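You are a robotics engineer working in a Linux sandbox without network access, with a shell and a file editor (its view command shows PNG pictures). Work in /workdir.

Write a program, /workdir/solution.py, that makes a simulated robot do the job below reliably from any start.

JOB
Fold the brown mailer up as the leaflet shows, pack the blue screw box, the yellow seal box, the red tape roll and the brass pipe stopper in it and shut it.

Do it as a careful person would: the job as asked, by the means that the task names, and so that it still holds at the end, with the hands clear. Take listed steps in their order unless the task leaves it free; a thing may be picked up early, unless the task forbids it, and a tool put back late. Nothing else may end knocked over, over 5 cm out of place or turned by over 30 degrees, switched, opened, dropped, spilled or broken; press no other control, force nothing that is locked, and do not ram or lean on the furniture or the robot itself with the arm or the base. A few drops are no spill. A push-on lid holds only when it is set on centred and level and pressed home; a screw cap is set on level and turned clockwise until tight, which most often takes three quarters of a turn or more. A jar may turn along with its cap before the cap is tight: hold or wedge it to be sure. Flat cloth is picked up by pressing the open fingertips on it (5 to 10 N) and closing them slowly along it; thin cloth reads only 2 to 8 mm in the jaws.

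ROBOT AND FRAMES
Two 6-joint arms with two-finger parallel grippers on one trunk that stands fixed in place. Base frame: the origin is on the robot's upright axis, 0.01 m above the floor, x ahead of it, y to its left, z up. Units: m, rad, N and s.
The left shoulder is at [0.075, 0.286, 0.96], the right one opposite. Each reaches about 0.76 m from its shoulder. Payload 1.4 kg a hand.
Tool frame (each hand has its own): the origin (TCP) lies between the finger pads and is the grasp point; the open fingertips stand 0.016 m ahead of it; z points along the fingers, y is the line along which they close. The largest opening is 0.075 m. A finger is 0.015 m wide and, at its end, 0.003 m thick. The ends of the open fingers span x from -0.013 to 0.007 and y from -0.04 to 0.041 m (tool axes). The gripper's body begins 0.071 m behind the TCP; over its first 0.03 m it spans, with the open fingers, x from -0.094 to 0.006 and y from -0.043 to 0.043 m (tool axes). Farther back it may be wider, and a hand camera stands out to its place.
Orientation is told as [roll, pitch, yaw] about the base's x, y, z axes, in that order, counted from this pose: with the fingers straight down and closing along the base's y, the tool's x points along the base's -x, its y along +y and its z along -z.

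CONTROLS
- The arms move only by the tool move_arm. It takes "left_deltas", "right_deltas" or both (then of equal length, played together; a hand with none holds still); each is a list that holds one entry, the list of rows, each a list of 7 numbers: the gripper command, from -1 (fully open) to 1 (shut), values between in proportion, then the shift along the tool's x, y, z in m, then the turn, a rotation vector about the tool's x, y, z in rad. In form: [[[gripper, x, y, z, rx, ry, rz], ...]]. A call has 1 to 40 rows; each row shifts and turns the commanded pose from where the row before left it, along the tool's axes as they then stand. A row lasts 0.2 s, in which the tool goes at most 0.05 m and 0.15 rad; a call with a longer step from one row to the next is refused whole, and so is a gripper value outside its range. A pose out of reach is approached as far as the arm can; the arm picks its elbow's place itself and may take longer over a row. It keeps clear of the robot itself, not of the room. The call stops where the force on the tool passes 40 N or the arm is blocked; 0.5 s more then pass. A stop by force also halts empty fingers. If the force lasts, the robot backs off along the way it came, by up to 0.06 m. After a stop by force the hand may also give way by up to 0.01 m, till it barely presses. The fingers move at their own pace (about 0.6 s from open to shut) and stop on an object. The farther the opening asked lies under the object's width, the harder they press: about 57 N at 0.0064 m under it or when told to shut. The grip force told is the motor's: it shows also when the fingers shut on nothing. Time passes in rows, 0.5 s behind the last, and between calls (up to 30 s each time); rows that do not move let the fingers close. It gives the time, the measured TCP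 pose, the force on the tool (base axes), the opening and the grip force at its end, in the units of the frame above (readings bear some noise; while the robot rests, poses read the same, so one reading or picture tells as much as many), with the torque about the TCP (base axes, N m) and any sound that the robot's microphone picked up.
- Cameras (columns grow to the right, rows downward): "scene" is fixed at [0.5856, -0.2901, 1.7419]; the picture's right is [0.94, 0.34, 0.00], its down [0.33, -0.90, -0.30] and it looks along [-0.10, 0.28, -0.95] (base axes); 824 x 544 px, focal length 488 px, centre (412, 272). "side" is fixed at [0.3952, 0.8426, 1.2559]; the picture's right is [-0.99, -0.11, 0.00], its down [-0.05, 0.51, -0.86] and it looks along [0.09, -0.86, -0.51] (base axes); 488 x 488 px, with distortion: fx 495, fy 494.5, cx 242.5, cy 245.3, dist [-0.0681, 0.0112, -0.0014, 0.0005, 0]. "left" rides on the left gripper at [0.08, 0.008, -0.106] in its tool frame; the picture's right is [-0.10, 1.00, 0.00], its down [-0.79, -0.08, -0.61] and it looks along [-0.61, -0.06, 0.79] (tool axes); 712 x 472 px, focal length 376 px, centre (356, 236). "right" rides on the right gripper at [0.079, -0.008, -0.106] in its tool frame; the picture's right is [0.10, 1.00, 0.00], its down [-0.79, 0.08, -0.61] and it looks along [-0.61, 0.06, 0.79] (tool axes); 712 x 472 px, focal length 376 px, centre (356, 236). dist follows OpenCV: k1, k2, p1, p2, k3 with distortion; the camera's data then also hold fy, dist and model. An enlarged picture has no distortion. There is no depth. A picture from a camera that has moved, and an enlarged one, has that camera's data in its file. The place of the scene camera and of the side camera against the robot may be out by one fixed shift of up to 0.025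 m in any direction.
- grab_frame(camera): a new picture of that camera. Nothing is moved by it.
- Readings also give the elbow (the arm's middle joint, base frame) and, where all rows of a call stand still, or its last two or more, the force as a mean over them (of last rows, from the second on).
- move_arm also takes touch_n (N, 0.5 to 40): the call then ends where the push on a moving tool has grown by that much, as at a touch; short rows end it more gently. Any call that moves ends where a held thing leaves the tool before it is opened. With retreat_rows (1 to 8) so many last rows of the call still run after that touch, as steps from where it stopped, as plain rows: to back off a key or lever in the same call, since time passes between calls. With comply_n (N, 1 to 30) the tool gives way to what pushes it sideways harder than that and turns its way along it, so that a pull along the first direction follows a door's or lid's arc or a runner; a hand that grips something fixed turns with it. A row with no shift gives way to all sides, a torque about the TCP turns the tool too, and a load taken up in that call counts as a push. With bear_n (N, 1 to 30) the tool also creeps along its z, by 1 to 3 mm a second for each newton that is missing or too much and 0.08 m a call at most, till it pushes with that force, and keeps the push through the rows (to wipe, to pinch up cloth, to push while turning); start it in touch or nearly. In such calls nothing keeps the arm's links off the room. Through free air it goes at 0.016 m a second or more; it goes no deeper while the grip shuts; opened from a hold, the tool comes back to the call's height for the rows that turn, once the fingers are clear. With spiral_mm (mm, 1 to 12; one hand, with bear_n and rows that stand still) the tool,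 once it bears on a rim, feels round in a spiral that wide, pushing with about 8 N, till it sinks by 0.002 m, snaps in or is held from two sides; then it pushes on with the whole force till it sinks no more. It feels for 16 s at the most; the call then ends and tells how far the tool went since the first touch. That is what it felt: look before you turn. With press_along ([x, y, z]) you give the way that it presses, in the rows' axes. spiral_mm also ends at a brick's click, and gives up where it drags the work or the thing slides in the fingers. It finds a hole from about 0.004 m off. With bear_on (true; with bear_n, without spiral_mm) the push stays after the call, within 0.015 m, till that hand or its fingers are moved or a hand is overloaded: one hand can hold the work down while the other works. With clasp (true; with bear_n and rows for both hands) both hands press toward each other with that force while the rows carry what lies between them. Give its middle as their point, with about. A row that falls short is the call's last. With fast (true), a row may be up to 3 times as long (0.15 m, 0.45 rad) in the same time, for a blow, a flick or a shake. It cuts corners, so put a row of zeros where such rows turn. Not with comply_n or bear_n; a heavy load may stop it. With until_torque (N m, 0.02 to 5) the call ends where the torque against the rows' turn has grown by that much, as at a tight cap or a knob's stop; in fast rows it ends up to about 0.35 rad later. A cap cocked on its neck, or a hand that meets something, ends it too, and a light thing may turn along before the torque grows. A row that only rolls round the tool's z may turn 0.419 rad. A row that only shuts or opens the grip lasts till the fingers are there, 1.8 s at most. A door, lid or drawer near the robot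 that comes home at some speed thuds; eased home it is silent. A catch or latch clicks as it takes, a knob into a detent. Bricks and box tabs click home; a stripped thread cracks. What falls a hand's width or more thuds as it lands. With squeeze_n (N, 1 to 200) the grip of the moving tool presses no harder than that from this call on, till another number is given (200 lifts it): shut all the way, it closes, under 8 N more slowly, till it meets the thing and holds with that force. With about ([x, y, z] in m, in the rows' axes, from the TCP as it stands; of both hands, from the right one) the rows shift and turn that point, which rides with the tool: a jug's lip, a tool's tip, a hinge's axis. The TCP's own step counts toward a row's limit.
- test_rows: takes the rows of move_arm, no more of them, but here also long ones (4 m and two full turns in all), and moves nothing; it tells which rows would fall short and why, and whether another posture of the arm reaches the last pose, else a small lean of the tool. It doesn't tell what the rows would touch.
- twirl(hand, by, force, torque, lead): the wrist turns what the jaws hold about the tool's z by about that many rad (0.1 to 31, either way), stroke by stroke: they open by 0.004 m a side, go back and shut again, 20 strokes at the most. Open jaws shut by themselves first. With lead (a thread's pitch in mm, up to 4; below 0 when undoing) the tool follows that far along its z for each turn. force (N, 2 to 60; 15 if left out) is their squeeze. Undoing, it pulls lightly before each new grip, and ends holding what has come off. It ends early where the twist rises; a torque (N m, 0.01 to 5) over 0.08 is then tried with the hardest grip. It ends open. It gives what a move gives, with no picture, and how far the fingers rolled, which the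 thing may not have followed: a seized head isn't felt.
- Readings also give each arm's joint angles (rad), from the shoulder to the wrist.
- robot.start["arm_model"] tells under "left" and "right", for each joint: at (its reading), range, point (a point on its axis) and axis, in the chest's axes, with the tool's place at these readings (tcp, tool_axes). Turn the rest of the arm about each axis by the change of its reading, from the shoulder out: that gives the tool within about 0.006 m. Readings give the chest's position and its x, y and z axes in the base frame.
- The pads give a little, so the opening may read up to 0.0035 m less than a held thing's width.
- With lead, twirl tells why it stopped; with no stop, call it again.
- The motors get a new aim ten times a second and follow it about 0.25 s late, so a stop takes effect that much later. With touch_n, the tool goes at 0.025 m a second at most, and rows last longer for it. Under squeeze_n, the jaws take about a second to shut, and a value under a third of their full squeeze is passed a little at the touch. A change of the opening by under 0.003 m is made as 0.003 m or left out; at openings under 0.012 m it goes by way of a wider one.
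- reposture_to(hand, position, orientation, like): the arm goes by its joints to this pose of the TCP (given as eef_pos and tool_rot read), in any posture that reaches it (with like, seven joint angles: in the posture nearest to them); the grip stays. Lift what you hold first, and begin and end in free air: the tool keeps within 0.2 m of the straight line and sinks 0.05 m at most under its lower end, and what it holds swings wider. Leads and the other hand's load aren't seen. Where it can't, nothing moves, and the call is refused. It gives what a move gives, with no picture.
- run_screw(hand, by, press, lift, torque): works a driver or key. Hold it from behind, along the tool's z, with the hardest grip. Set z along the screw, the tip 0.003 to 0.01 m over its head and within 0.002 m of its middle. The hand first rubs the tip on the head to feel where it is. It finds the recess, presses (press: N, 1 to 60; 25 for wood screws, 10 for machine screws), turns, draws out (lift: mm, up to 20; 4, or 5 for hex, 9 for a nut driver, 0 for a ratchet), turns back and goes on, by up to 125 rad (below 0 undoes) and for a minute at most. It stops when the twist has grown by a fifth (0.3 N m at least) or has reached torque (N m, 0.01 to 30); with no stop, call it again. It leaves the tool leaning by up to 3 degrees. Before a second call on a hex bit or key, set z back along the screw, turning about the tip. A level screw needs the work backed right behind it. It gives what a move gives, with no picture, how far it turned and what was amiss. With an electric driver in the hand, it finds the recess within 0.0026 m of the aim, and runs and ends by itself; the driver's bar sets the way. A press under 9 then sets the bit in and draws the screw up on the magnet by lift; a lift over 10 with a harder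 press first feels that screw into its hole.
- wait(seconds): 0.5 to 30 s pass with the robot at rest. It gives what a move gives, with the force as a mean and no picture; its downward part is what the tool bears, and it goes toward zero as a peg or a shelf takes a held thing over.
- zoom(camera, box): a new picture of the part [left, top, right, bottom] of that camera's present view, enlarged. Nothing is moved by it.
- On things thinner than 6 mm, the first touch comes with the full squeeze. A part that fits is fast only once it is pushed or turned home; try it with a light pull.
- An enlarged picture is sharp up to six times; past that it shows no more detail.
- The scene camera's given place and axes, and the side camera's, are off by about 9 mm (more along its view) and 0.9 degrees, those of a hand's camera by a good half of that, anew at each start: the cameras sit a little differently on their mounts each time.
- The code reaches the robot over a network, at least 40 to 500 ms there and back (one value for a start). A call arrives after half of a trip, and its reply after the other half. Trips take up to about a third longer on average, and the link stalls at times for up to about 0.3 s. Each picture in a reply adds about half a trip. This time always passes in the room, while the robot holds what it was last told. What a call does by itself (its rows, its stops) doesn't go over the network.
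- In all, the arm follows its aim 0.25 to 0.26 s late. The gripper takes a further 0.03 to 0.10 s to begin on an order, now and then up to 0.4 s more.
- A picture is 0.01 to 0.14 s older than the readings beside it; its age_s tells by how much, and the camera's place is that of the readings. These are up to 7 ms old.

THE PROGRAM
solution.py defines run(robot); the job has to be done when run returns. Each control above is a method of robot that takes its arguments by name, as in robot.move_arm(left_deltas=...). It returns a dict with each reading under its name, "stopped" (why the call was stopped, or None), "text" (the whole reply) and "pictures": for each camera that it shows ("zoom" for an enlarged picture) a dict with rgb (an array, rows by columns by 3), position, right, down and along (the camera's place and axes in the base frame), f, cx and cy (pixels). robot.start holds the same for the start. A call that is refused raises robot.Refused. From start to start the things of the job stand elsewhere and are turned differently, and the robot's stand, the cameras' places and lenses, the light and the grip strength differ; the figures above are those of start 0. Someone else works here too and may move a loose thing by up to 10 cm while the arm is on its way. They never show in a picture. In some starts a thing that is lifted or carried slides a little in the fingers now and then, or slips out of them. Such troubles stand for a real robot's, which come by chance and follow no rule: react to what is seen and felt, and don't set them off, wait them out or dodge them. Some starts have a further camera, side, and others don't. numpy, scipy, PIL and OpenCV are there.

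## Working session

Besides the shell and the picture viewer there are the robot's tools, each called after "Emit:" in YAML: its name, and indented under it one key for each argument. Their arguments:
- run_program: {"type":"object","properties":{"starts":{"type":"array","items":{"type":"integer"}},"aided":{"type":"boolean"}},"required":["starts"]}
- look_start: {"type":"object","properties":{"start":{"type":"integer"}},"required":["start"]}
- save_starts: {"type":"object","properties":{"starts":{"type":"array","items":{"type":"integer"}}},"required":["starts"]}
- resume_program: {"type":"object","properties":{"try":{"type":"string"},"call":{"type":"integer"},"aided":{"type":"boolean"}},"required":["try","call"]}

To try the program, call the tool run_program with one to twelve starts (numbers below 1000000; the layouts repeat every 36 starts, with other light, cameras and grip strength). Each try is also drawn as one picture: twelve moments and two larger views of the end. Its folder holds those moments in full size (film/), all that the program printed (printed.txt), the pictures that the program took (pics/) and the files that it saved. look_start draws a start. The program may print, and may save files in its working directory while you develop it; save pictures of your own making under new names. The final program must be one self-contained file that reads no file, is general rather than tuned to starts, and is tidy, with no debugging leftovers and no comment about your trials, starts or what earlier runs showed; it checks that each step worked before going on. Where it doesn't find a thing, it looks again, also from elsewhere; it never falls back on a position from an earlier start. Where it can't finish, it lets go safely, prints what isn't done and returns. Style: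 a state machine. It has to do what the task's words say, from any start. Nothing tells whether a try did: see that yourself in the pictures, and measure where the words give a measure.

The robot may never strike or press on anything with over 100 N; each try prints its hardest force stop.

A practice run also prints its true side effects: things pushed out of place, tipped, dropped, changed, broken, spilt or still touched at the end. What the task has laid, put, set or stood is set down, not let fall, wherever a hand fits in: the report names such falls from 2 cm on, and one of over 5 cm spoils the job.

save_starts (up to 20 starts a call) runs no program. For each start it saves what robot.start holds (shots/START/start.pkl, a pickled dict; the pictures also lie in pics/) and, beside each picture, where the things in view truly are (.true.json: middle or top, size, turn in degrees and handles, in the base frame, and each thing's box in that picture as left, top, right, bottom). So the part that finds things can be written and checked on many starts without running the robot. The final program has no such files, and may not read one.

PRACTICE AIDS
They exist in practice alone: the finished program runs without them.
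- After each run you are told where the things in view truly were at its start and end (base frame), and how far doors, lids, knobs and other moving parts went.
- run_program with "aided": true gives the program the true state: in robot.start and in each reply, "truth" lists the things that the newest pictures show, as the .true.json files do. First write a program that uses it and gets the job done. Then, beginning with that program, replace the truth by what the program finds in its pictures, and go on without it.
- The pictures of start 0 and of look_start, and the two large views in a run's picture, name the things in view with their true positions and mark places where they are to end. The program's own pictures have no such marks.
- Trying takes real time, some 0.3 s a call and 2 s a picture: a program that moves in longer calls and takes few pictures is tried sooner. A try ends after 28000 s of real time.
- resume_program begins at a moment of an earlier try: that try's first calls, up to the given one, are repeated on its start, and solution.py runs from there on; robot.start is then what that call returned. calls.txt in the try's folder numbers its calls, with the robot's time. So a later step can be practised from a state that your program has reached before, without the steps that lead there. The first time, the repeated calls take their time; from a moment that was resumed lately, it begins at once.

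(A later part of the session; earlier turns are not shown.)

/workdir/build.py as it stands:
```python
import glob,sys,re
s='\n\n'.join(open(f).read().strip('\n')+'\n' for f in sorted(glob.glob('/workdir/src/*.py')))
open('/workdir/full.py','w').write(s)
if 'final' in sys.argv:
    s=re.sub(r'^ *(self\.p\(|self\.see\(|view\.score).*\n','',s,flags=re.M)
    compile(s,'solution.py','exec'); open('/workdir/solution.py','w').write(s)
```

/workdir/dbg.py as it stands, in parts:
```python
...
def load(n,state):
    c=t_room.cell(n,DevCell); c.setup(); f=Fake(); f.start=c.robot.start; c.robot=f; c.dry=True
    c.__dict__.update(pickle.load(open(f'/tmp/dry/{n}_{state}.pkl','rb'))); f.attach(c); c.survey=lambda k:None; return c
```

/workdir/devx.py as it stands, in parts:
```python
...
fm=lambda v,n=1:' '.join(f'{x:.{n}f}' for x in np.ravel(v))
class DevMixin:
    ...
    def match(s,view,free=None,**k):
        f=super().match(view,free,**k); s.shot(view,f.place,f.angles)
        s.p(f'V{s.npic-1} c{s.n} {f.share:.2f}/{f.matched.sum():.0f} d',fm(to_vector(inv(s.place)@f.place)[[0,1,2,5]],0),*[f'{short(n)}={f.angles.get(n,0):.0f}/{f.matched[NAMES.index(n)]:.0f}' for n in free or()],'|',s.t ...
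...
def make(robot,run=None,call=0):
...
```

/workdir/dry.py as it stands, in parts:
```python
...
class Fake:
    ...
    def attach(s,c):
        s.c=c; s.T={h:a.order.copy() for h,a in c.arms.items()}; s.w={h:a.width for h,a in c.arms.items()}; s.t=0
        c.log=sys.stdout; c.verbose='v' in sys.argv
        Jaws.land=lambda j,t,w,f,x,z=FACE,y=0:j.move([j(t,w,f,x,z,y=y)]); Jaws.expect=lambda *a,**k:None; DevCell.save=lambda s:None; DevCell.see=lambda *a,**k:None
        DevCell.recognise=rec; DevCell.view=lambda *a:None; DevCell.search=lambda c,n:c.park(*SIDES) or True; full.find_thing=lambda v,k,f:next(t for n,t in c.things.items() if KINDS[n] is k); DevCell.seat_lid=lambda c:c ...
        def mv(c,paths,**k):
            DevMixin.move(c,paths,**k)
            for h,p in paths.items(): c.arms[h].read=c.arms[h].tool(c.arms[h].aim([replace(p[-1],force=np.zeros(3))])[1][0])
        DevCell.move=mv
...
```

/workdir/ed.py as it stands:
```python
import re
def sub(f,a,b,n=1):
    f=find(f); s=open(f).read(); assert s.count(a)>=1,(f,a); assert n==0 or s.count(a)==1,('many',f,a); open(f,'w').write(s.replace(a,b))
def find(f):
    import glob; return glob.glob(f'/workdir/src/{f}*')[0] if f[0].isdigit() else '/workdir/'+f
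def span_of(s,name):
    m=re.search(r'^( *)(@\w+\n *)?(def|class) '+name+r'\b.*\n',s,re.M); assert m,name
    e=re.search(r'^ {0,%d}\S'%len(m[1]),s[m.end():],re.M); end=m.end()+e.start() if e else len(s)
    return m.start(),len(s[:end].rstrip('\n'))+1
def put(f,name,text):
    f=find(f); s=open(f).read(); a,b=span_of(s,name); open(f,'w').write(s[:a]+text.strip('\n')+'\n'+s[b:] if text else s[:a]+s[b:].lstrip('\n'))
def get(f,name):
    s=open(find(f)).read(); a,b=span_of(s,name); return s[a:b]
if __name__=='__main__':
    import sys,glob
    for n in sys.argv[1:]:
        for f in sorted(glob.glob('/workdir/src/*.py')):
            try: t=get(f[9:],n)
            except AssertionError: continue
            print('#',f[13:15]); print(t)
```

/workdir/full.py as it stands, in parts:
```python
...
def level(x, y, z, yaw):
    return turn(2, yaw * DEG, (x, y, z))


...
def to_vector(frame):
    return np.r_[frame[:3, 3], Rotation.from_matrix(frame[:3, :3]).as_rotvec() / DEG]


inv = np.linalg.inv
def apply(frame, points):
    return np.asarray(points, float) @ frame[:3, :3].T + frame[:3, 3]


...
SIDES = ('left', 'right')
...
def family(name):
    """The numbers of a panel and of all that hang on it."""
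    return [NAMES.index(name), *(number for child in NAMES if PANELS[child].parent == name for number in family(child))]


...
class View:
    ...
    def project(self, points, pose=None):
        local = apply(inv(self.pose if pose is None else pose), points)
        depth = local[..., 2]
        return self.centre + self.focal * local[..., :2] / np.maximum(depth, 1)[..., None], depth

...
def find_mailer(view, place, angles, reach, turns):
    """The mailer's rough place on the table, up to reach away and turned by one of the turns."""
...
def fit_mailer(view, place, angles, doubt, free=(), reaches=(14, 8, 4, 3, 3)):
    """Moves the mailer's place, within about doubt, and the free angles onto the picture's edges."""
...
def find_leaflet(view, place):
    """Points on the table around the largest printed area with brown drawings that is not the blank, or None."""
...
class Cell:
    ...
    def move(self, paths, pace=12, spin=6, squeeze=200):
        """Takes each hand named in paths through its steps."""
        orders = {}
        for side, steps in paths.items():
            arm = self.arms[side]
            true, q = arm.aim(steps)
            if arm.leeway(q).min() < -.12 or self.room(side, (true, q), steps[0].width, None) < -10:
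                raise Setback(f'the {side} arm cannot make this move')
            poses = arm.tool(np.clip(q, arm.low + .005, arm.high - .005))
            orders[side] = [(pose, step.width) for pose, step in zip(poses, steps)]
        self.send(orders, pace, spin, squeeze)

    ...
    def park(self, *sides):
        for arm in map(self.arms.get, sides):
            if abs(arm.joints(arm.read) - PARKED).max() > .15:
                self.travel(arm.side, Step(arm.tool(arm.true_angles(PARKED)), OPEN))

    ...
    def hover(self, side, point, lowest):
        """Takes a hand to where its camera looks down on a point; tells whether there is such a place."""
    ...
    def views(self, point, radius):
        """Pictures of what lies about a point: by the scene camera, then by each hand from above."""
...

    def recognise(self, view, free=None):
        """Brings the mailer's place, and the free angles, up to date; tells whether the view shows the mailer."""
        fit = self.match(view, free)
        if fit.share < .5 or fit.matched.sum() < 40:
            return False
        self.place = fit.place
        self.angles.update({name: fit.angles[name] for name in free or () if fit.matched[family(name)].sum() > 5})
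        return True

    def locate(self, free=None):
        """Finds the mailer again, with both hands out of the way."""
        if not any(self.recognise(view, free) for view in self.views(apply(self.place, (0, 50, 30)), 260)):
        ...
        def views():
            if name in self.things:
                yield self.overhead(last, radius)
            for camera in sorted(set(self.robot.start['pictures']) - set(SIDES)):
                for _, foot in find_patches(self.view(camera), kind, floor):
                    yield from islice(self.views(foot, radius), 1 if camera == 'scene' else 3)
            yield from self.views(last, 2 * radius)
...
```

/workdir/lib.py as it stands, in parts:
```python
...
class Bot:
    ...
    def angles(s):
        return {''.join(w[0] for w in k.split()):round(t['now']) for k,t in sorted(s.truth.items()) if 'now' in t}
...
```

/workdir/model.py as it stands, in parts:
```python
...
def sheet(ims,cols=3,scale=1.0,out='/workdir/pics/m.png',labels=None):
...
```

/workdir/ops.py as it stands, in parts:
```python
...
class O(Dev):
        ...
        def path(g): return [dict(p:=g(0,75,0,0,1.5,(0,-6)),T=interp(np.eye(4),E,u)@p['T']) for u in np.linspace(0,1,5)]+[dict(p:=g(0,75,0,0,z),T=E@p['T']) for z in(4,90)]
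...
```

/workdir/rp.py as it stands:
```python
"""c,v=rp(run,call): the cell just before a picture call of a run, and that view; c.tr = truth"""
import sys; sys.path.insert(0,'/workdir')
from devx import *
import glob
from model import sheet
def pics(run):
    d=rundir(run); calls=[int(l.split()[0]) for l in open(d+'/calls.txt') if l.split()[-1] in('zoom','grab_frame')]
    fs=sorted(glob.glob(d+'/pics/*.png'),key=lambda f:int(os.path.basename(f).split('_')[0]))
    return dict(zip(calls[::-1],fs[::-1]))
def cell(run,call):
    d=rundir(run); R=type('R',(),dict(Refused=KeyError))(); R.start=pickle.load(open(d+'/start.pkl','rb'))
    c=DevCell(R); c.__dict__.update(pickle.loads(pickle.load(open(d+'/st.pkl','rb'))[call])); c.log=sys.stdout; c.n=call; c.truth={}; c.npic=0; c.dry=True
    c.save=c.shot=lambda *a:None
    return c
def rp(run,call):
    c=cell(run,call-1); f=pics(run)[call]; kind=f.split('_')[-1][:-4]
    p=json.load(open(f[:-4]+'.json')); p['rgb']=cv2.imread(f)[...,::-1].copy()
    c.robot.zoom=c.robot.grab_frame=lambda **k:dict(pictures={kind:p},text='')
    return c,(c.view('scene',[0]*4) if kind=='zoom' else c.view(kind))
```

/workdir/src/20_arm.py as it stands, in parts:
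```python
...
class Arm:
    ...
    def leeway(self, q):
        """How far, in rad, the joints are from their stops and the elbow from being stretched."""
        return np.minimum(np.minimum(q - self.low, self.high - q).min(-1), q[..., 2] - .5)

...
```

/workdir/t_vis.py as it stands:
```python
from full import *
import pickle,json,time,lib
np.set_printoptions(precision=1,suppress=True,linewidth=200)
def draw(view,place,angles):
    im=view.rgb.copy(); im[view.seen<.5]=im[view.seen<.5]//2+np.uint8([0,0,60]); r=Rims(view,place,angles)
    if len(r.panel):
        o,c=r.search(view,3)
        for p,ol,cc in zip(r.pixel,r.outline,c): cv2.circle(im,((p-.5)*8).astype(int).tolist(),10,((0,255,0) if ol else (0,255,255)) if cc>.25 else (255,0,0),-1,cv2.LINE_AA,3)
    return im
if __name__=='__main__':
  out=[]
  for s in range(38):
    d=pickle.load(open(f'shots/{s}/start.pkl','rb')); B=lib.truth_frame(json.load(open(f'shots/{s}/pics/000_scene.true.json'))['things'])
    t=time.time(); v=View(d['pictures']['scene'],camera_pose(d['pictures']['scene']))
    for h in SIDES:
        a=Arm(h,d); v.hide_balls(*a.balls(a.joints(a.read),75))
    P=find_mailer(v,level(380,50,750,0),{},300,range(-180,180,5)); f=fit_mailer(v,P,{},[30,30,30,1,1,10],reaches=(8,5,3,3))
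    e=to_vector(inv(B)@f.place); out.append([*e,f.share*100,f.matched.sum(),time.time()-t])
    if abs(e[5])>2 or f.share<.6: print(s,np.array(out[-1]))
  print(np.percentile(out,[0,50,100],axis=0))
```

View /workdir/pics/m.png

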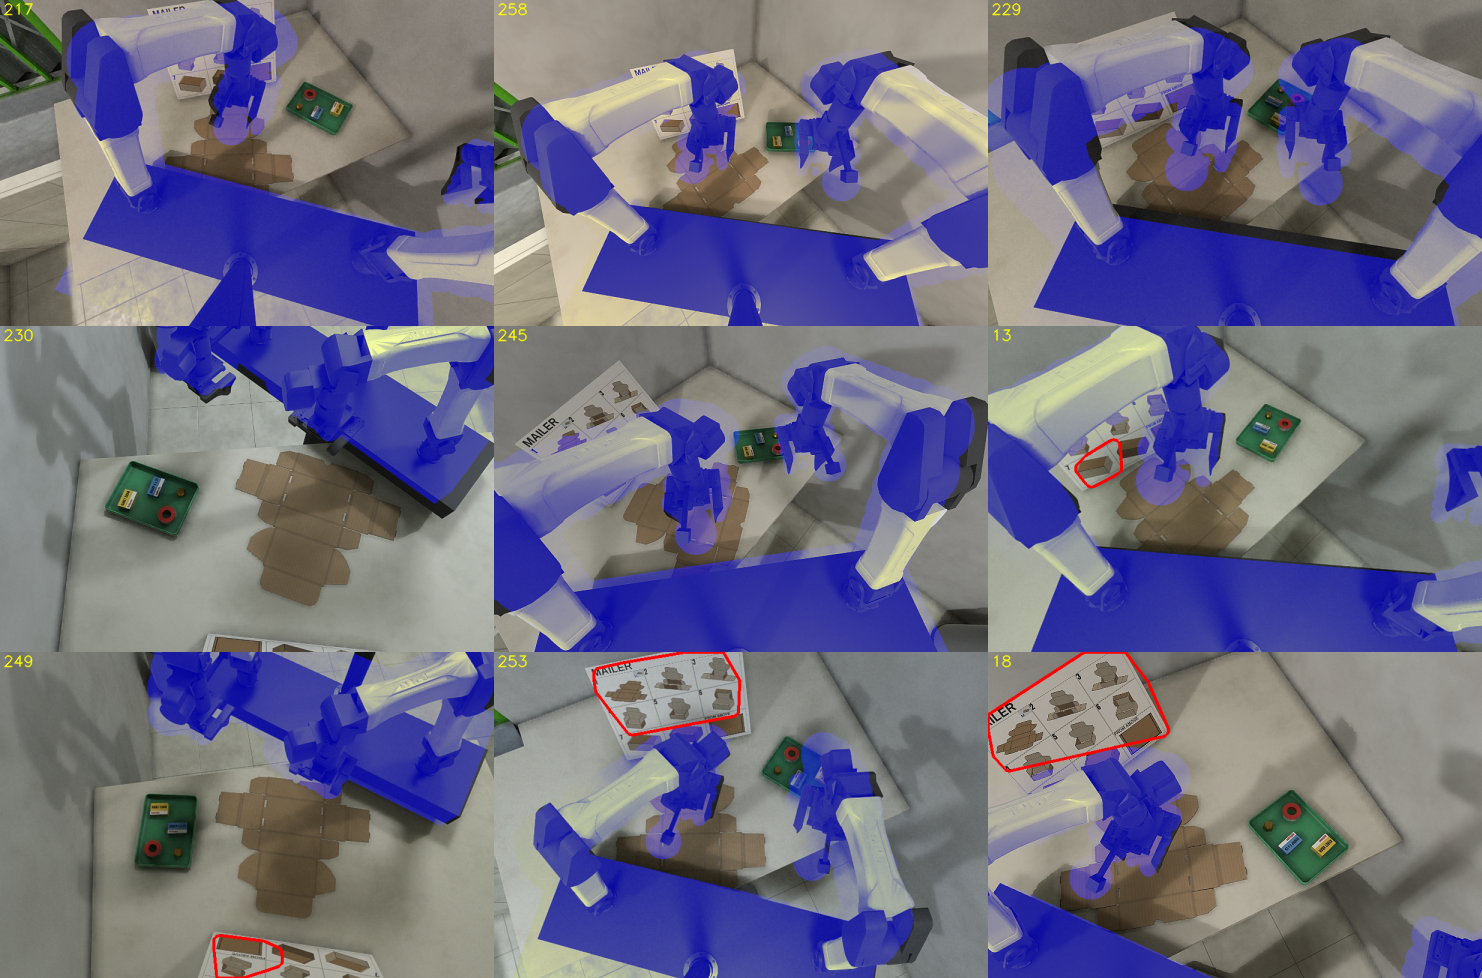

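```bash
cd /workdir; python3 - <<'E'
from ed import *
put('50','views',get('50','views')+'''
    def overviews(self):
        """Wide pictures of the table: by the scene camera, then by the hands from high up."""
        self.park(*SIDES)
        yield self.view('scene')
        for side, bearing in (('left', -30), ('left', 5), ('left', 38), ('right', 40)):
            if self.hover(side, apply(level(*self.arms[side].shoulder, bearing), 520 * X), 330):
                view = self.view(side)
                self.park(side)
                yield view
''')
put('50','recognise','''
    def recognise(self, view, free=None):
        """Brings the mailer's place, and the free angles, up to date; tells whether the view shows the mailer."""
        for doubt in (1, 4):
            fit = self.match(view, free, (10, 10, doubt, .15 * doubt, .15 * doubt, 4))
            if fit.share >= .5 and fit.matched.sum() >= 40:
                self.place = fit.place
                self.angles.update({name: fit.angles[name] for name in free or () if fit.matched[family(name)].sum() > 5})
                return True
        return False
''')
sub('20',"q[..., 2] - .5)","(q[..., 2] - .5) / 2)")
sub('50',"arm.leeway(q).min() < -.12","arm.leeway(q).min() < -.12")
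E
python3 build.py; cat > solution.py <<'E'
import sys; sys.path.insert(0,'/workdir')
from devx import *
def run(robot):
    c=make(robot); V=list(c.overviews()); pickle.dump(V,open('views.pkl','wb'))
E
```

```text
(no output)
```

Emit:
run_program:
  starts: [112,230,217,229,258,227]
  aided: true

```text
start 112: the program ran to its end; ended at 11 s after 3 calls; force stops 0; side effects: none; picture: runs/121_start112/film.png
truly, at the start (base frame, m): brown mailer middle [0.328, 0.239, 0.749], turned -35.0 degrees; blue screw box middle [0.665, 0.049, 0.759], turned -95.0 degrees; brown mailer inside top [0.33, 0.242, 0.75], turned -35.0 degrees; yellow seal box middle [0.731, 0.101, 0.759], turned -95.0 degrees; red tape roll middle [0.611, 0.122, 0.759], turned -99.0 degrees; brass pipe stopper middle [0.592, 0.05, 0.761], turned -99.0 degrees; brown mailer back wall middle [0.38, 0.311, 0.749], turned to -0.0 degrees (shut 90.0, open 0.0); brown mailer lid middle [0.43, 0.383, 0.749], turned to -0.0 degrees (shut 90.0, open 0.0); brown mailer left back ear middle [0.285, 0.377, 0.749], turned to 0.0 degrees (shut 90.0, open 0.0); brown mailer right back ear middle [0.473, 0.244, 0.749], turned to 0.0 degrees (shut 90.0, open 0.0); brown mailer left lid wing middle [0.344, 0.444, 0.749], turned to 0.0 degrees (shut 90.0, open 0.0); brown mailer left outer wall middle [0.225, 0.311, 0.749], turned to -0.0 degrees (shut 90.0, open 0.0); brown mailer right lid wing middle [0.517, 0.321, 0.749], turned to 0.0 degrees (shut 90.0, open 0.0); brown mailer right outer wall middle [0.431, 0.166, 0.749], turned to -0.0 degrees (shut 90.0, open 0.0); brown mailer front wall middle [0.277, 0.166, 0.749], turned to 0.0 degrees (shut 90.0, open 0.0); brown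 mailer left wall top middle [0.196, 0.332, 0.749], turned to 0.0 degrees (shut 90.0, open 0.0)
truly, at the end (base frame, m): brown mailer middle [0.328, 0.239, 0.749], turned -35.0 degrees; blue screw box middle [0.665, 0.049, 0.759], turned -95.0 degrees; brown mailer inside top [0.33, 0.242, 0.75], turned -35.0 degrees; yellow seal box middle [0.731, 0.101, 0.759], turned -95.0 degrees; red tape roll middle [0.611, 0.122, 0.759], turned -99.0 degrees; brass pipe stopper middle [0.592, 0.05, 0.761], turned -99.0 degrees; brown mailer left inner wall middle [0.167, 0.353, 0.749], turned to 0.0 degrees (shut 90.0, open 0.0); brown mailer left wall top middle [0.196, 0.332, 0.749], turned to 0.0 degrees (shut 90.0, open 0.0); brown mailer left outer wall middle [0.225, 0.311, 0.749], turned to -0.0 degrees (shut 90.0, open 0.0); brown mailer left back ear middle [0.285, 0.377, 0.749], turned to 0.0 degrees (shut 90.0, open 0.0); brown mailer left front ear middle [0.184, 0.234, 0.749], turned to -0.0 degrees (shut 90.0, open 0.0); brown mailer left lid wing middle [0.344, 0.444, 0.749], turned to 0.0 degrees (shut 90.0, open 0.0); brown mailer back wall middle [0.38, 0.311, 0.749], turned to -0.0 degrees (shut 90.0, open 0.0); brown mailer front wall middle [0.277, 0.166, 0.749], turned to 0.0 degrees (shut 90.0, open 0.0); brown mailer lid middle [0.43, 0.383, 0.749], turned to -0.0 degrees (shut 90.0, open 0.0); brown mailer tuck flap middle [0.479, 0.451, 0.749], turned to -0.0 degrees (shut 90.0, open 0.0)
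truly, parts that move: brown mailer back wall turns from 90 (shut) to 0 (open) degrees: -0 at the start, -0 to -0 on the way, -0 at the end; brown mailer lid turns from 90 (shut) to 0 (open) degrees: -0 at the start, -0 to -0 on the way, -0 at the end; brown mailer left back ear turns from 90 (shut) to 0 (open) degrees: 0 at the start, 0 to 0 on the way, 0 at the end; brown mailer right back ear turns from 90 (shut) to 0 (open) degrees: 0 at the start, 0 to 0 on the way, 0 at the end; brown mailer left lid wing turns from 90 (shut) to 0 (open) degrees: 0 at the start, 0 to 0 on the way, 0 at the end; brown mailer left outer wall turns from 90 (shut) to 0 (open) degrees: -0 at the start, -0 to -0 on the way, -0 at the end; brown mailer right lid wing turns from 90 (shut) to 0 (open) degrees: 0 at the start, 0 to 0 on the way, 0 at the end; brown mailer right outer wall turns from 90 (shut) to 0 (open) degrees: -0 at the start, -0 to -0 on the way, -0 at the end

start 230: the program ran to its end; ended at 12 s after 3 calls; force stops 0; side effects: none; picture: runs/121_start230/film.png
truly, at the start (base frame, m): brown mailer middle [0.319, 0.146, 0.751], turned -68.0 degrees; blue screw box middle [0.603, -0.211, 0.762], turned -155.0 degrees; brown mailer inside top [0.322, 0.147, 0.753], turned -68.0 degrees; yellow seal box middle [0.682, -0.241, 0.762], turned -155.0 degrees; red tape roll middle [0.639, -0.127, 0.762], turned -159.0 degrees; brass pipe stopper middle [0.567, -0.146, 0.764], turned -159.0 degrees; brown mailer front wall middle [0.237, 0.112, 0.751], turned to 0.0 degrees (shut 90.0, open 0.0); brown mailer right front ear middle [0.282, 0.006, 0.751], turned to -0.0 degrees (shut 90.0, open 0.0); brown mailer right inner wall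 middle [0.394, -0.036, 0.751], turned to 0.0 degrees (shut 90.0, open 0.0); brown mailer right outer wall middle [0.367, 0.029, 0.751], turned to -0.0 degrees (shut 90.0, open 0.0); brown mailer left front ear middle [0.194, 0.219, 0.751], turned to -0.0 degrees (shut 90.0, open 0.0); brown mailer right wall top middle [0.381, -0.004, 0.751], turned to 0.0 degrees (shut 90.0, open 0.0); brown mailer back wall middle [0.401, 0.18, 0.751], turned to -0.0 degrees (shut 90.0, open 0.0); brown mailer left outer wall middle [0.271, 0.262, 0.751], turned to -0.0 degrees (shut 90.0, open 0.0); brown mailer right back ear middle [0.444, 0.073, 0.751], turned to 0.0 degrees (shut 90.0, open 0.0); brown mailer left wall top middle [0.257, 0.295, 0.751], turned to 0.0 degrees (shut 90.0, open 0.0)
truly, at the end (base frame, m): brown mailer middle [0.319, 0.146, 0.751], turned -68.0 degrees; blue screw box middle [0.603, -0.211, 0.762], turned -155.0 degrees; brown mailer inside top [0.322, 0.147, 0.753], turned -68.0 degrees; yellow seal box middle [0.682, -0.241, 0.762], turned -155.0 degrees; red tape roll middle [0.639, -0.127, 0.762], turned -159.0 degrees; brass pipe stopper middle [0.567, -0.146, 0.764], turned -159.0 degrees; brown mailer left inner wall middle [0.244, 0.328, 0.751], turned to 0.0 degrees (shut 90.0, open 0.0); brown mailer left wall top middle [0.257, 0.295, 0.751], turned to 0.0 degrees (shut 90.0, open 0.0); brown mailer left outer wall middle [0.271, 0.262, 0.751], turned to -0.0 degrees (shut 90.0, open 0.0); brown mailer left front ear middle [0.194, 0.219, 0.751], turned to -0.0 degrees (shut 90.0, open 0.0); brown mailer left back ear middle [0.356, 0.286, 0.751], turned to 0.0 degrees (shut 90.0, open 0.0); brown mailer left lid wing middle [0.442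, 0.311, 0.751], turned to 0.0 degrees (shut 90.0, open 0.0); brown mailer front wall middle [0.237, 0.112, 0.751], turned to 0.0 degrees (shut 90.0, open 0.0); brown mailer back wall middle [0.401, 0.18, 0.751], turned to -0.0 degrees (shut 90.0, open 0.0); brown mailer lid middle [0.482, 0.213, 0.751], turned to -0.0 degrees (shut 90.0, open 0.0)
truly, parts that move: brown mailer front wall turns from 90 (shut) to 0 (open) degrees: 0 at the start, 0 to 0 on the way, 0 at the end; brown mailer right front ear turns from 90 (shut) to 0 (open) degrees: -0 at the start, -0 to -0 on the way, -0 at the end; brown mailer right inner wall turns from 90 (shut) to 0 (open) degrees: 0 at the start, 0 to 0 on the way, 0 at the end; brown mailer right outer wall turns from 90 (shut) to 0 (open) degrees: -0 at the start, -0 to -0 on the way, -0 at the end; brown mailer left front ear turns from 90 (shut) to 0 (open) degrees: -0 at the start, -0 to -0 on the way, -0 at the end; brown mailer right wall top turns from 90 (shut) to 0 (open) degrees: 0 at the start, 0 to 0 on the way, 0 at the end; brown mailer back wall turns from 90 (shut) to 0 (open) degrees: -0 at the start, -0 to -0 on the way, -0 at the end; brown mailer left outer wall turns from 90 (shut) to 0 (open) degrees: -0 at the start, -0 to -0 on the way, -0 at the end

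start 217: the program ran to its end; ended at 13 s after 3 calls; force stops 0; side effects: none; picture: runs/121_start217/film.png
truly, at the start (base frame, m): brown mailer middle [0.246, 0.128, 0.749], turned -75.0 degrees; blue screw box middle [0.552, -0.145, 0.76], turned 165.0 degrees; brown mailer inside top [0.249, 0.129, 0.751], turned -75.0 degrees; yellow seal box middle [0.592, -0.22, 0.76], turned 165.0 degrees; red tape roll middle [0.634, -0.105, 0.76], turned 161.0 degrees; brass pipe stopper middle [0.567, -0.073, 0.762], turned 161.0 degrees; brown mailer back wall middle [0.332, 0.152, 0.749], turned to -0.0 degrees (shut 90.0, open 0.0); brown mailer right back ear middle [0.361, 0.041, 0.749], turned to 0.0 degrees (shut 90.0, open 0.0); brown mailer lid middle [0.416, 0.175, 0.749], turned to -0.0 degrees (shut 90.0, open 0.0); brown mailer right outer wall middle [0.279, 0.007, 0.749], turned to -0.0 degrees (shut 90.0, open 0.0); brown mailer right lid wing middle [0.444, 0.073, 0.749], turned to 0.0 degrees (shut 90.0, open 0.0); brown mailer right wall top middle [0.289, -0.028, 0.749], turned to 0.0 degrees (shut 90.0, open 0.0); brown mailer left back ear middle [0.299, 0.262, 0.749], turned to 0.0 degrees (shut 90.0, open 0.0); brown mailer front wall middle [0.16, 0.104, 0.749], turned to 0.0 degrees (shut 90.0, open 0.0); brown mailer left outer wall middle [0.212, 0.25, 0.749], turned to -0.0 degrees (shut 90.0, open 0.0); brown mailer right front ear middle [0.192, -0.006, 0.749], turned to -0.0 degrees (shut 90.0, open 0.0)
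truly, at the end (base frame, m): brown mailer middle [0.246, 0.128, 0.749], turned -75.0 degrees; blue screw box middle [0.552, -0.145, 0.76], turned 165.0 degrees; brown mailer inside top [0.249, 0.129, 0.751], turned -75.0 degrees; yellow seal box middle [0.592, -0.22, 0.76], turned 165.0 degrees; red tape roll middle [0.634, -0.105, 0.76], turned 161.0 degrees; brass pipe stopper middle [0.567, -0.073, 0.762], turned 161.0 degrees; brown mailer left inner wall middle [0.193, 0.318, 0.749], turned to 0.0 degrees (shut 90.0, open 0.0); brown mailer left wall top middle [0.202, 0.284, 0.749], turned to 0.0 degrees (shut 90.0, open 0.0); brown mailer left outer wall middle [0.212, 0.25, 0.749], turned to -0.0 degrees (shut 90.0, open 0.0); brown mailer left back ear middle [0.299, 0.262, 0.749], turned to 0.0 degrees (shut 90.0, open 0.0); brown mailer left lid wing middle [0.387, 0.277, 0.749], turned to 0.0 degrees (shut 90.0, open 0.0); brown mailer front wall middle [0.16, 0.104, 0.749], turned to 0.0 degrees (shut 90.0, open 0.0); brown mailer back wall middle [0.332, 0.152, 0.749], turned to -0.0 degrees (shut 90.0, open 0.0); brown mailer lid middle [0.416, 0.175, 0.749], turned to -0.0 degrees (shut 90.0, open 0.0); brown mailer right inner wall middle [0.298, -0.062, 0.749], turned to 0.0 degrees (shut 90.0, open 0.0)
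truly, parts that move: brown mailer back wall turns from 90 (shut) to 0 (open) degrees: -0 at the start, -0 to -0 on the way, -0 at the end; brown mailer right back ear turns from 90 (shut) to 0 (open) degrees: 0 at the start, 0 to 0 on the way, 0 at the end; brown mailer lid turns from 90 (shut) to 0 (open) degrees: -0 at the start, -0 to -0 on the way, -0 at the end; brown mailer right outer wall turns from 90 (shut) to 0 (open) degrees: -0 at the start, -0 to -0 on the way, -0 at the end; brown mailer right lid wing turns from 90 (shut) to 0 (open) degrees: 0 at the start, 0 to 0 on the way, 0 at the end; brown mailer right wall top turns from 90 (shut) to 0 (open) degrees: 0 at the start, 0 to 0 on the way, 0 at the end; brown mailer left back ear turns from 90 (shut) to 0 (open) degrees: 0 at the start, 0 to 0 on the way, 0 at the end; brown mailer front wall turns from 90 (shut) to 0 (open) degrees: 0 at the start, 0 to 0 on the way, 0 at the end

start 229: the program ran to its end; ended at 11 s after 3 calls; force stops 0; side effects: none; picture: runs/121_start229/film.png
truly, at the start (base frame, m): brown mailer middle [0.274, 0.173, 0.753], turned -40.0 degrees; blue screw box middle [0.659, -0.024, 0.764], turned 66.0 degrees; brown mailer inside top [0.276, 0.176, 0.755], turned -40.0 degrees; yellow seal box middle [0.579, -0.052, 0.764], turned 66.0 degrees; red tape roll middle [0.685, -0.112, 0.764], turned 62.0 degrees; brass pipe stopper middle [0.728, -0.05, 0.766], turned 62.0 degrees; brown mailer right outer wall middle [0.371, 0.092, 0.753], turned to -0.0 degrees (shut 90.0, open 0.0); brown mailer right front ear middle [0.306, 0.032, 0.753], turned to -0.0 degrees (shut 90.0, open 0.0); brown mailer front wall middle [0.217, 0.105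, 0.753], turned to 0.0 degrees (shut 90.0, open 0.0); brown mailer right wall top middle [0.398, 0.069, 0.753], turned to 0.0 degrees (shut 90.0, open 0.0); brown mailer right back ear middle [0.418, 0.167, 0.753], turned to 0.0 degrees (shut 90.0, open 0.0); brown mailer back wall middle [0.331, 0.242, 0.753], turned to -0.0 degrees (shut 90.0, open 0.0); brown mailer right inner wall middle [0.425, 0.047, 0.753], turned to 0.0 degrees (shut 90.0, open 0.0); brown mailer left outer wall middle [0.177, 0.254, 0.753], turned to -0.0 degrees (shut 90.0, open 0.0); brown mailer left front ear middle [0.129, 0.179, 0.753], turned to -0.0 degrees (shut 90.0, open 0.0); brown mailer right lid wing middle [0.468, 0.241, 0.753], turned to 0.0 degrees (shut 90.0, open 0.0)
truly, at the end (base frame, m): brown mailer middle [0.274, 0.173, 0.753], turned -40.0 degrees; blue screw box middle [0.659, -0.024, 0.764], turned 66.0 degrees; brown mailer inside top [0.276, 0.176, 0.755], turned -40.0 degrees; yellow seal box middle [0.579, -0.052, 0.764], turned 66.0 degrees; red tape roll middle [0.685, -0.112, 0.764], turned 62.0 degrees; brass pipe stopper middle [0.728, -0.05, 0.766], turned 62.0 degrees; brown mailer left inner wall middle [0.122, 0.299, 0.753], turned to 0.0 degrees (shut 90.0, open 0.0); brown mailer left back ear middle [0.241, 0.314, 0.753], turned to 0.0 degrees (shut 90.0, open 0.0); brown mailer left wall top middle [0.149, 0.277, 0.753], turned to 0.0 degrees (shut 90.0, open 0.0); brown mailer left lid wing middle [0.305, 0.377, 0.753], turned to 0.0 degrees (shut 90.0, open 0.0); brown mailer left outer wall middle [0.177, 0.254, 0.753], turned to -0.0 degrees (shut 90.0, open 0.0); brown mailer left front ear middle [0.129, 0.179, 0.753], turned to -0.0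 degrees (shut 90.0, open 0.0); brown mailer back wall middle [0.331, 0.242, 0.753], turned to -0.0 degrees (shut 90.0, open 0.0); brown mailer lid middle [0.387, 0.309, 0.753], turned to -0.0 degrees (shut 90.0, open 0.0); brown mailer tuck flap middle [0.44, 0.373, 0.753], turned to -0.0 degrees (shut 90.0, open 0.0); brown mailer front wall middle [0.217, 0.105, 0.753], turned to 0.0 degrees (shut 90.0, open 0.0)
truly, parts that move: brown mailer right outer wall turns from 90 (shut) to 0 (open) degrees: -0 at the start, -0 to -0 on the way, -0 at the end; brown mailer right front ear turns from 90 (shut) to 0 (open) degrees: -0 at the start, -0 to -0 on the way, -0 at the end; brown mailer front wall turns from 90 (shut) to 0 (open) degrees: 0 at the start, 0 to 0 on the way, 0 at the end; brown mailer right wall top turns from 90 (shut) to 0 (open) degrees: 0 at the start, 0 to 0 on the way, 0 at the end; brown mailer right back ear turns from 90 (shut) to 0 (open) degrees: 0 at the start, 0 to 0 on the way, 0 at the end; brown mailer back wall turns from 90 (shut) to 0 (open) degrees: -0 at the start, -0 to -0 on the way, -0 at the end; brown mailer right inner wall turns from 90 (shut) to 0 (open) degrees: 0 at the start, 0 to 0 on the way, 0 at the end; brown mailer left outer wall turns from 90 (shut) to 0 (open) degrees: -0 at the start, -0 to -0 on the way, -0 at the end

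start 258: the program ran to its end; ended at 11 s after 3 calls; force stops 0; side effects: none; picture: runs/121_start258/film.png
truly, at the start (base frame, m): brown mailer middle [0.324, 0.151, 0.749], turned -45.0 degrees; blue screw box middle [0.62, -0.127, 0.76], turned 10.0 degrees; brown mailer inside top [0.327, 0.153, 0.751], turned -45.0 degrees; yellow seal box middle [0.553, -0.076, 0.76], turned 10.0 degrees; red tape roll middle [0.563, -0.198, 0.76], turned 6.0 degrees; brass pipe stopper middle [0.637, -0.199, 0.762], turned 6.0 degrees; brown mailer front wall middle [0.261, 0.088, 0.749], turned to 0.0 degrees (shut 90.0, open 0.0); brown mailer back wall middle [0.388, 0.213, 0.749], turned to -0.0 degrees (shut 90.0, open 0.0); brown mailer left front ear middle [0.181, 0.171, 0.749], turned to -0.0 degrees (shut 90.0, open 0.0); brown mailer left outer wall middle [0.236, 0.24, 0.749], turned to -0.0 degrees (shut 90.0, open 0.0); brown mailer right front ear middle [0.342, 0.007, 0.749], turned to -0.0 degrees (shut 90.0, open 0.0); brown mailer right outer wall middle [0.413, 0.061, 0.749], turned to -0.0 degrees (shut 90.0, open 0.0); brown mailer left wall top middle [0.211, 0.266, 0.749], turned to 0.0 degrees (shut 90.0, open 0.0); brown mailer left back ear middle [0.306, 0.294, 0.749], turned to 0.0 degrees (shut 90.0, open 0.0); brown mailer right back ear middle [0.467, 0.13, 0.749], turned to 0.0 degrees (shut 90.0, open 0.0); brown mailer right wall top middle [0.438, 0.035, 0.749], turned to 0.0 degrees (shut 90.0, open 0.0)
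truly, at the end (base frame, m): brown mailer middle [0.324, 0.151, 0.749], turned -45.0 degrees; blue screw box middle [0.62, -0.127, 0.76], turned 10.0 degrees; brown mailer inside top [0.327, 0.153, 0.751], turned -45.0 degrees; yellow seal box middle [0.553, -0.076, 0.76], turned 10.0 degrees; red tape roll middle [0.563, -0.198, 0.76], turned 6.0 degrees; brass pipe stopper middle [0.637, -0.199, 0.762], turned 6.0 degrees; brown mailer left inner wall middle [0.186, 0.291, 0.749], turned to 0.0 degrees (shut 90.0, open 0.0); brown mailer left wall top middle [0.211, 0.266, 0.749], turned to 0.0 degrees (shut 90.0, open 0.0); brown mailer left back ear middle [0.306, 0.294, 0.749], turned to 0.0 degrees (shut 90.0, open 0.0); brown mailer left outer wall middle [0.236, 0.24, 0.749], turned to -0.0 degrees (shut 90.0, open 0.0); brown mailer left lid wing middle [0.376, 0.35, 0.749], turned to 0.0 degrees (shut 90.0, open 0.0); brown mailer left front ear middle [0.181, 0.171, 0.749], turned to -0.0 degrees (shut 90.0, open 0.0); brown mailer back wall middle [0.388, 0.213, 0.749], turned to -0.0 degrees (shut 90.0, open 0.0); brown mailer lid middle [0.45, 0.275, 0.749], turned to -0.0 degrees (shut 90.0, open 0.0); brown mailer front wall middle [0.261, 0.088, 0.749], turned to 0.0 degrees (shut 90.0, open 0.0); brown mailer tuck flap middle [0.509, 0.333, 0.749], turned to -0.0 degrees (shut 90.0, open 0.0)
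truly, parts that move: brown mailer front wall turns from 90 (shut) to 0 (open) degrees: 0 at the start, 0 to 0 on the way, 0 at the end; brown mailer back wall turns from 90 (shut) to 0 (open) degrees: -0 at the start, -0 to -0 on the way, -0 at the end; brown mailer left front ear turns from 90 (shut) to 0 (open) degrees: -0 at the start, -0 to -0 on the way, -0 at the end; brown mailer left outer wall turns from 90 (shut) to 0 (open) degrees: -0 at the start, -0 to -0 on the way, -0 at the end; brown mailer right front ear turns from 90 (shut) to 0 (open) degrees: -0 at the start, -0 to -0 on the way, -0 at the end; brown mailer right outer wall turns from 90 (shut) to 0 (open) degrees: -0 at the start, -0 to -0 on the way, -0 at the end; brown mailer left wall top turns from 90 (shut) to 0 (open) degrees: 0 at the start, 0 to 0 on the way, 0 at the end; brown mailer left back ear turns from 90 (shut) to 0 (open) degrees: 0 at the start, 0 to 0 on the way, 0 at the end

start 227: the program ran to its end; ended at 11 s after 3 calls; force stops 0; side effects: none; picture: runs/121_start227/film.png
truly, at the start (base frame, m): brown mailer middle [0.287, 0.149, 0.753], turned -4.0 degrees; blue screw box middle [0.621, -0.153, 0.764], turned -170.0 degrees; brown mailer inside top [0.287, 0.153, 0.755], turned -4.0 degrees; yellow seal box middle [0.689, -0.203, 0.764], turned -170.0 degrees; red tape roll middle [0.678, -0.082, 0.764], turned -174.0 degrees; brass pipe stopper middle [0.603, -0.082, 0.766], turned -174.0 degrees; brown mailer front wall middle [0.281, 0.061, 0.753], turned to 0.0 degrees (shut 90.0, open 0.0); brown mailer right outer wall middle [0.413, 0.141, 0.753], turned to -0.0 degrees (shut 90.0, open 0.0); brown mailer right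 front ear middle [0.396, 0.054, 0.753], turned to -0.0 degrees (shut 90.0, open 0.0); brown mailer back wall middle [0.293, 0.238, 0.753], turned to -0.0 degrees (shut 90.0, open 0.0); brown mailer right wall top middle [0.449, 0.139, 0.753], turned to 0.0 degrees (shut 90.0, open 0.0); brown mailer right back ear middle [0.408, 0.229, 0.753], turned to 0.0 degrees (shut 90.0, open 0.0); brown mailer left front ear middle [0.167, 0.069, 0.753], turned to -0.0 degrees (shut 90.0, open 0.0); brown mailer left outer wall middle [0.161, 0.157, 0.753], turned to -0.0 degrees (shut 90.0, open 0.0); brown mailer right inner wall middle [0.484, 0.136, 0.753], turned to 0.0 degrees (shut 90.0, open 0.0); brown mailer left back ear middle [0.178, 0.244, 0.753], turned to 0.0 degrees (shut 90.0, open 0.0)
truly, at the end (base frame, m): brown mailer middle [0.287, 0.149, 0.753], turned -4.0 degrees; blue screw box middle [0.621, -0.153, 0.764], turned -170.0 degrees; brown mailer inside top [0.287, 0.153, 0.755], turned -4.0 degrees; yellow seal box middle [0.689, -0.203, 0.764], turned -170.0 degrees; red tape roll middle [0.678, -0.082, 0.764], turned -174.0 degrees; brass pipe stopper middle [0.603, -0.082, 0.766], turned -174.0 degrees; brown mailer left lid wing middle [0.193, 0.332, 0.753], turned to 0.0 degrees (shut 90.0, open 0.0); brown mailer tuck flap middle [0.304, 0.409, 0.753], turned to -0.0 degrees (shut 90.0, open 0.0); brown mailer lid middle [0.299, 0.325, 0.753], turned to -0.0 degrees (shut 90.0, open 0.0); brown mailer left back ear middle [0.178, 0.244, 0.753], turned to 0.0 degrees (shut 90.0, open 0.0); brown mailer back wall middle [0.293, 0.238, 0.753], turned to -0.0 degrees (shut 90.0, open 0.0); brown mailer left outer wall middle [0.161, 0.157, 0.753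], turned to -0.0 degrees (shut 90.0, open 0.0); brown mailer right lid wing middle [0.404, 0.318, 0.753], turned to 0.0 degrees (shut 90.0, open 0.0); brown mailer right back ear middle [0.408, 0.229, 0.753], turned to 0.0 degrees (shut 90.0, open 0.0); brown mailer left front ear middle [0.167, 0.069, 0.753], turned to -0.0 degrees (shut 90.0, open 0.0); brown mailer right outer wall middle [0.413, 0.141, 0.753], turned to -0.0 degrees (shut 90.0, open 0.0)
truly, parts that move: brown mailer front wall turns from 90 (shut) to 0 (open) degrees: 0 at the start, 0 to 0 on the way, 0 at the end; brown mailer right outer wall turns from 90 (shut) to 0 (open) degrees: -0 at the start, -0 to -0 on the way, -0 at the end; brown mailer right front ear turns from 90 (shut) to 0 (open) degrees: -0 at the start, -0 to -0 on the way, -0 at the end; brown mailer back wall turns from 90 (shut) to 0 (open) degrees: -0 at the start, -0 to -0 on the way, -0 at the end; brown mailer right wall top turns from 90 (shut) to 0 (open) degrees: 0 at the start, 0 to 0 on the way, 0 at the end; brown mailer right back ear turns from 90 (shut) to 0 (open) degrees: 0 at the start, 0 to 0 on the way, 0 at the end; brown mailer left front ear turns from 90 (shut) to 0 (open) degrees: -0 at the start, -0 to -0 on the way, -0 at the end; brown mailer left outer wall turns from 90 (shut) to 0 (open) degrees: -0 at the start, -0 to -0 on the way, -0 at the end
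```

```bash
cd /workdir && cat > /tmp/t7.py <<'E'
import sys; sys.path.insert(0,'/workdir')
from rp import *
import t_room
ims=[];lab=[]
for d in sorted(glob.glob('runs/116_*')):
    n=int(d.split('start')[1]); c=t_room.cell(n); true=c.place
    for v in pickle.load(open(d+'/views.pkl','rb')):
        L=find_leaflet(v,true); im=v.rgb.copy(); im[v.seen<.5,2]=120
        if L is not None: cv2.polylines(im,[cv2.convexHull(v.project(L)[0].astype(np.int32))],True,(255,0,0),3)
        p=find_mailer(v,level(380,0,750,0),{},300,range(-180,180,5)); f=fit_mailer(v,p,{},(30,30,30,4,4,10),(),(30,20,14,8,4,3,3))
        ims.append(cv2.resize(im,(712,472))); lab.append(f'{n} {f.share:.2f}/{f.matched.sum():.0f} '+fm(to_vector(inv(true)@f.place)[[0,1,2,5]],0))
sheet(ims,5,.42,labels=lab)
E
python3 /tmp/t7.py
```

```text
Traceback (most recent call last):
  File "/tmp/t7.py", line 12, in <module>
    sheet(ims,5,.42,labels=lab)
    ~~~~~^^^^^^^^^^^^^^^^^^^^^^
  File "/workdir/model.py", line 47, in sheet
    h=int(max(i.shape[0] for i in ims)*scale);w=int(max(i.shape[1] for i in ims)*scale)
          ~~~^^^^^^^^^^^^^^^^^^^^^^^^^
ValueError: max() iterable argument is empty
```

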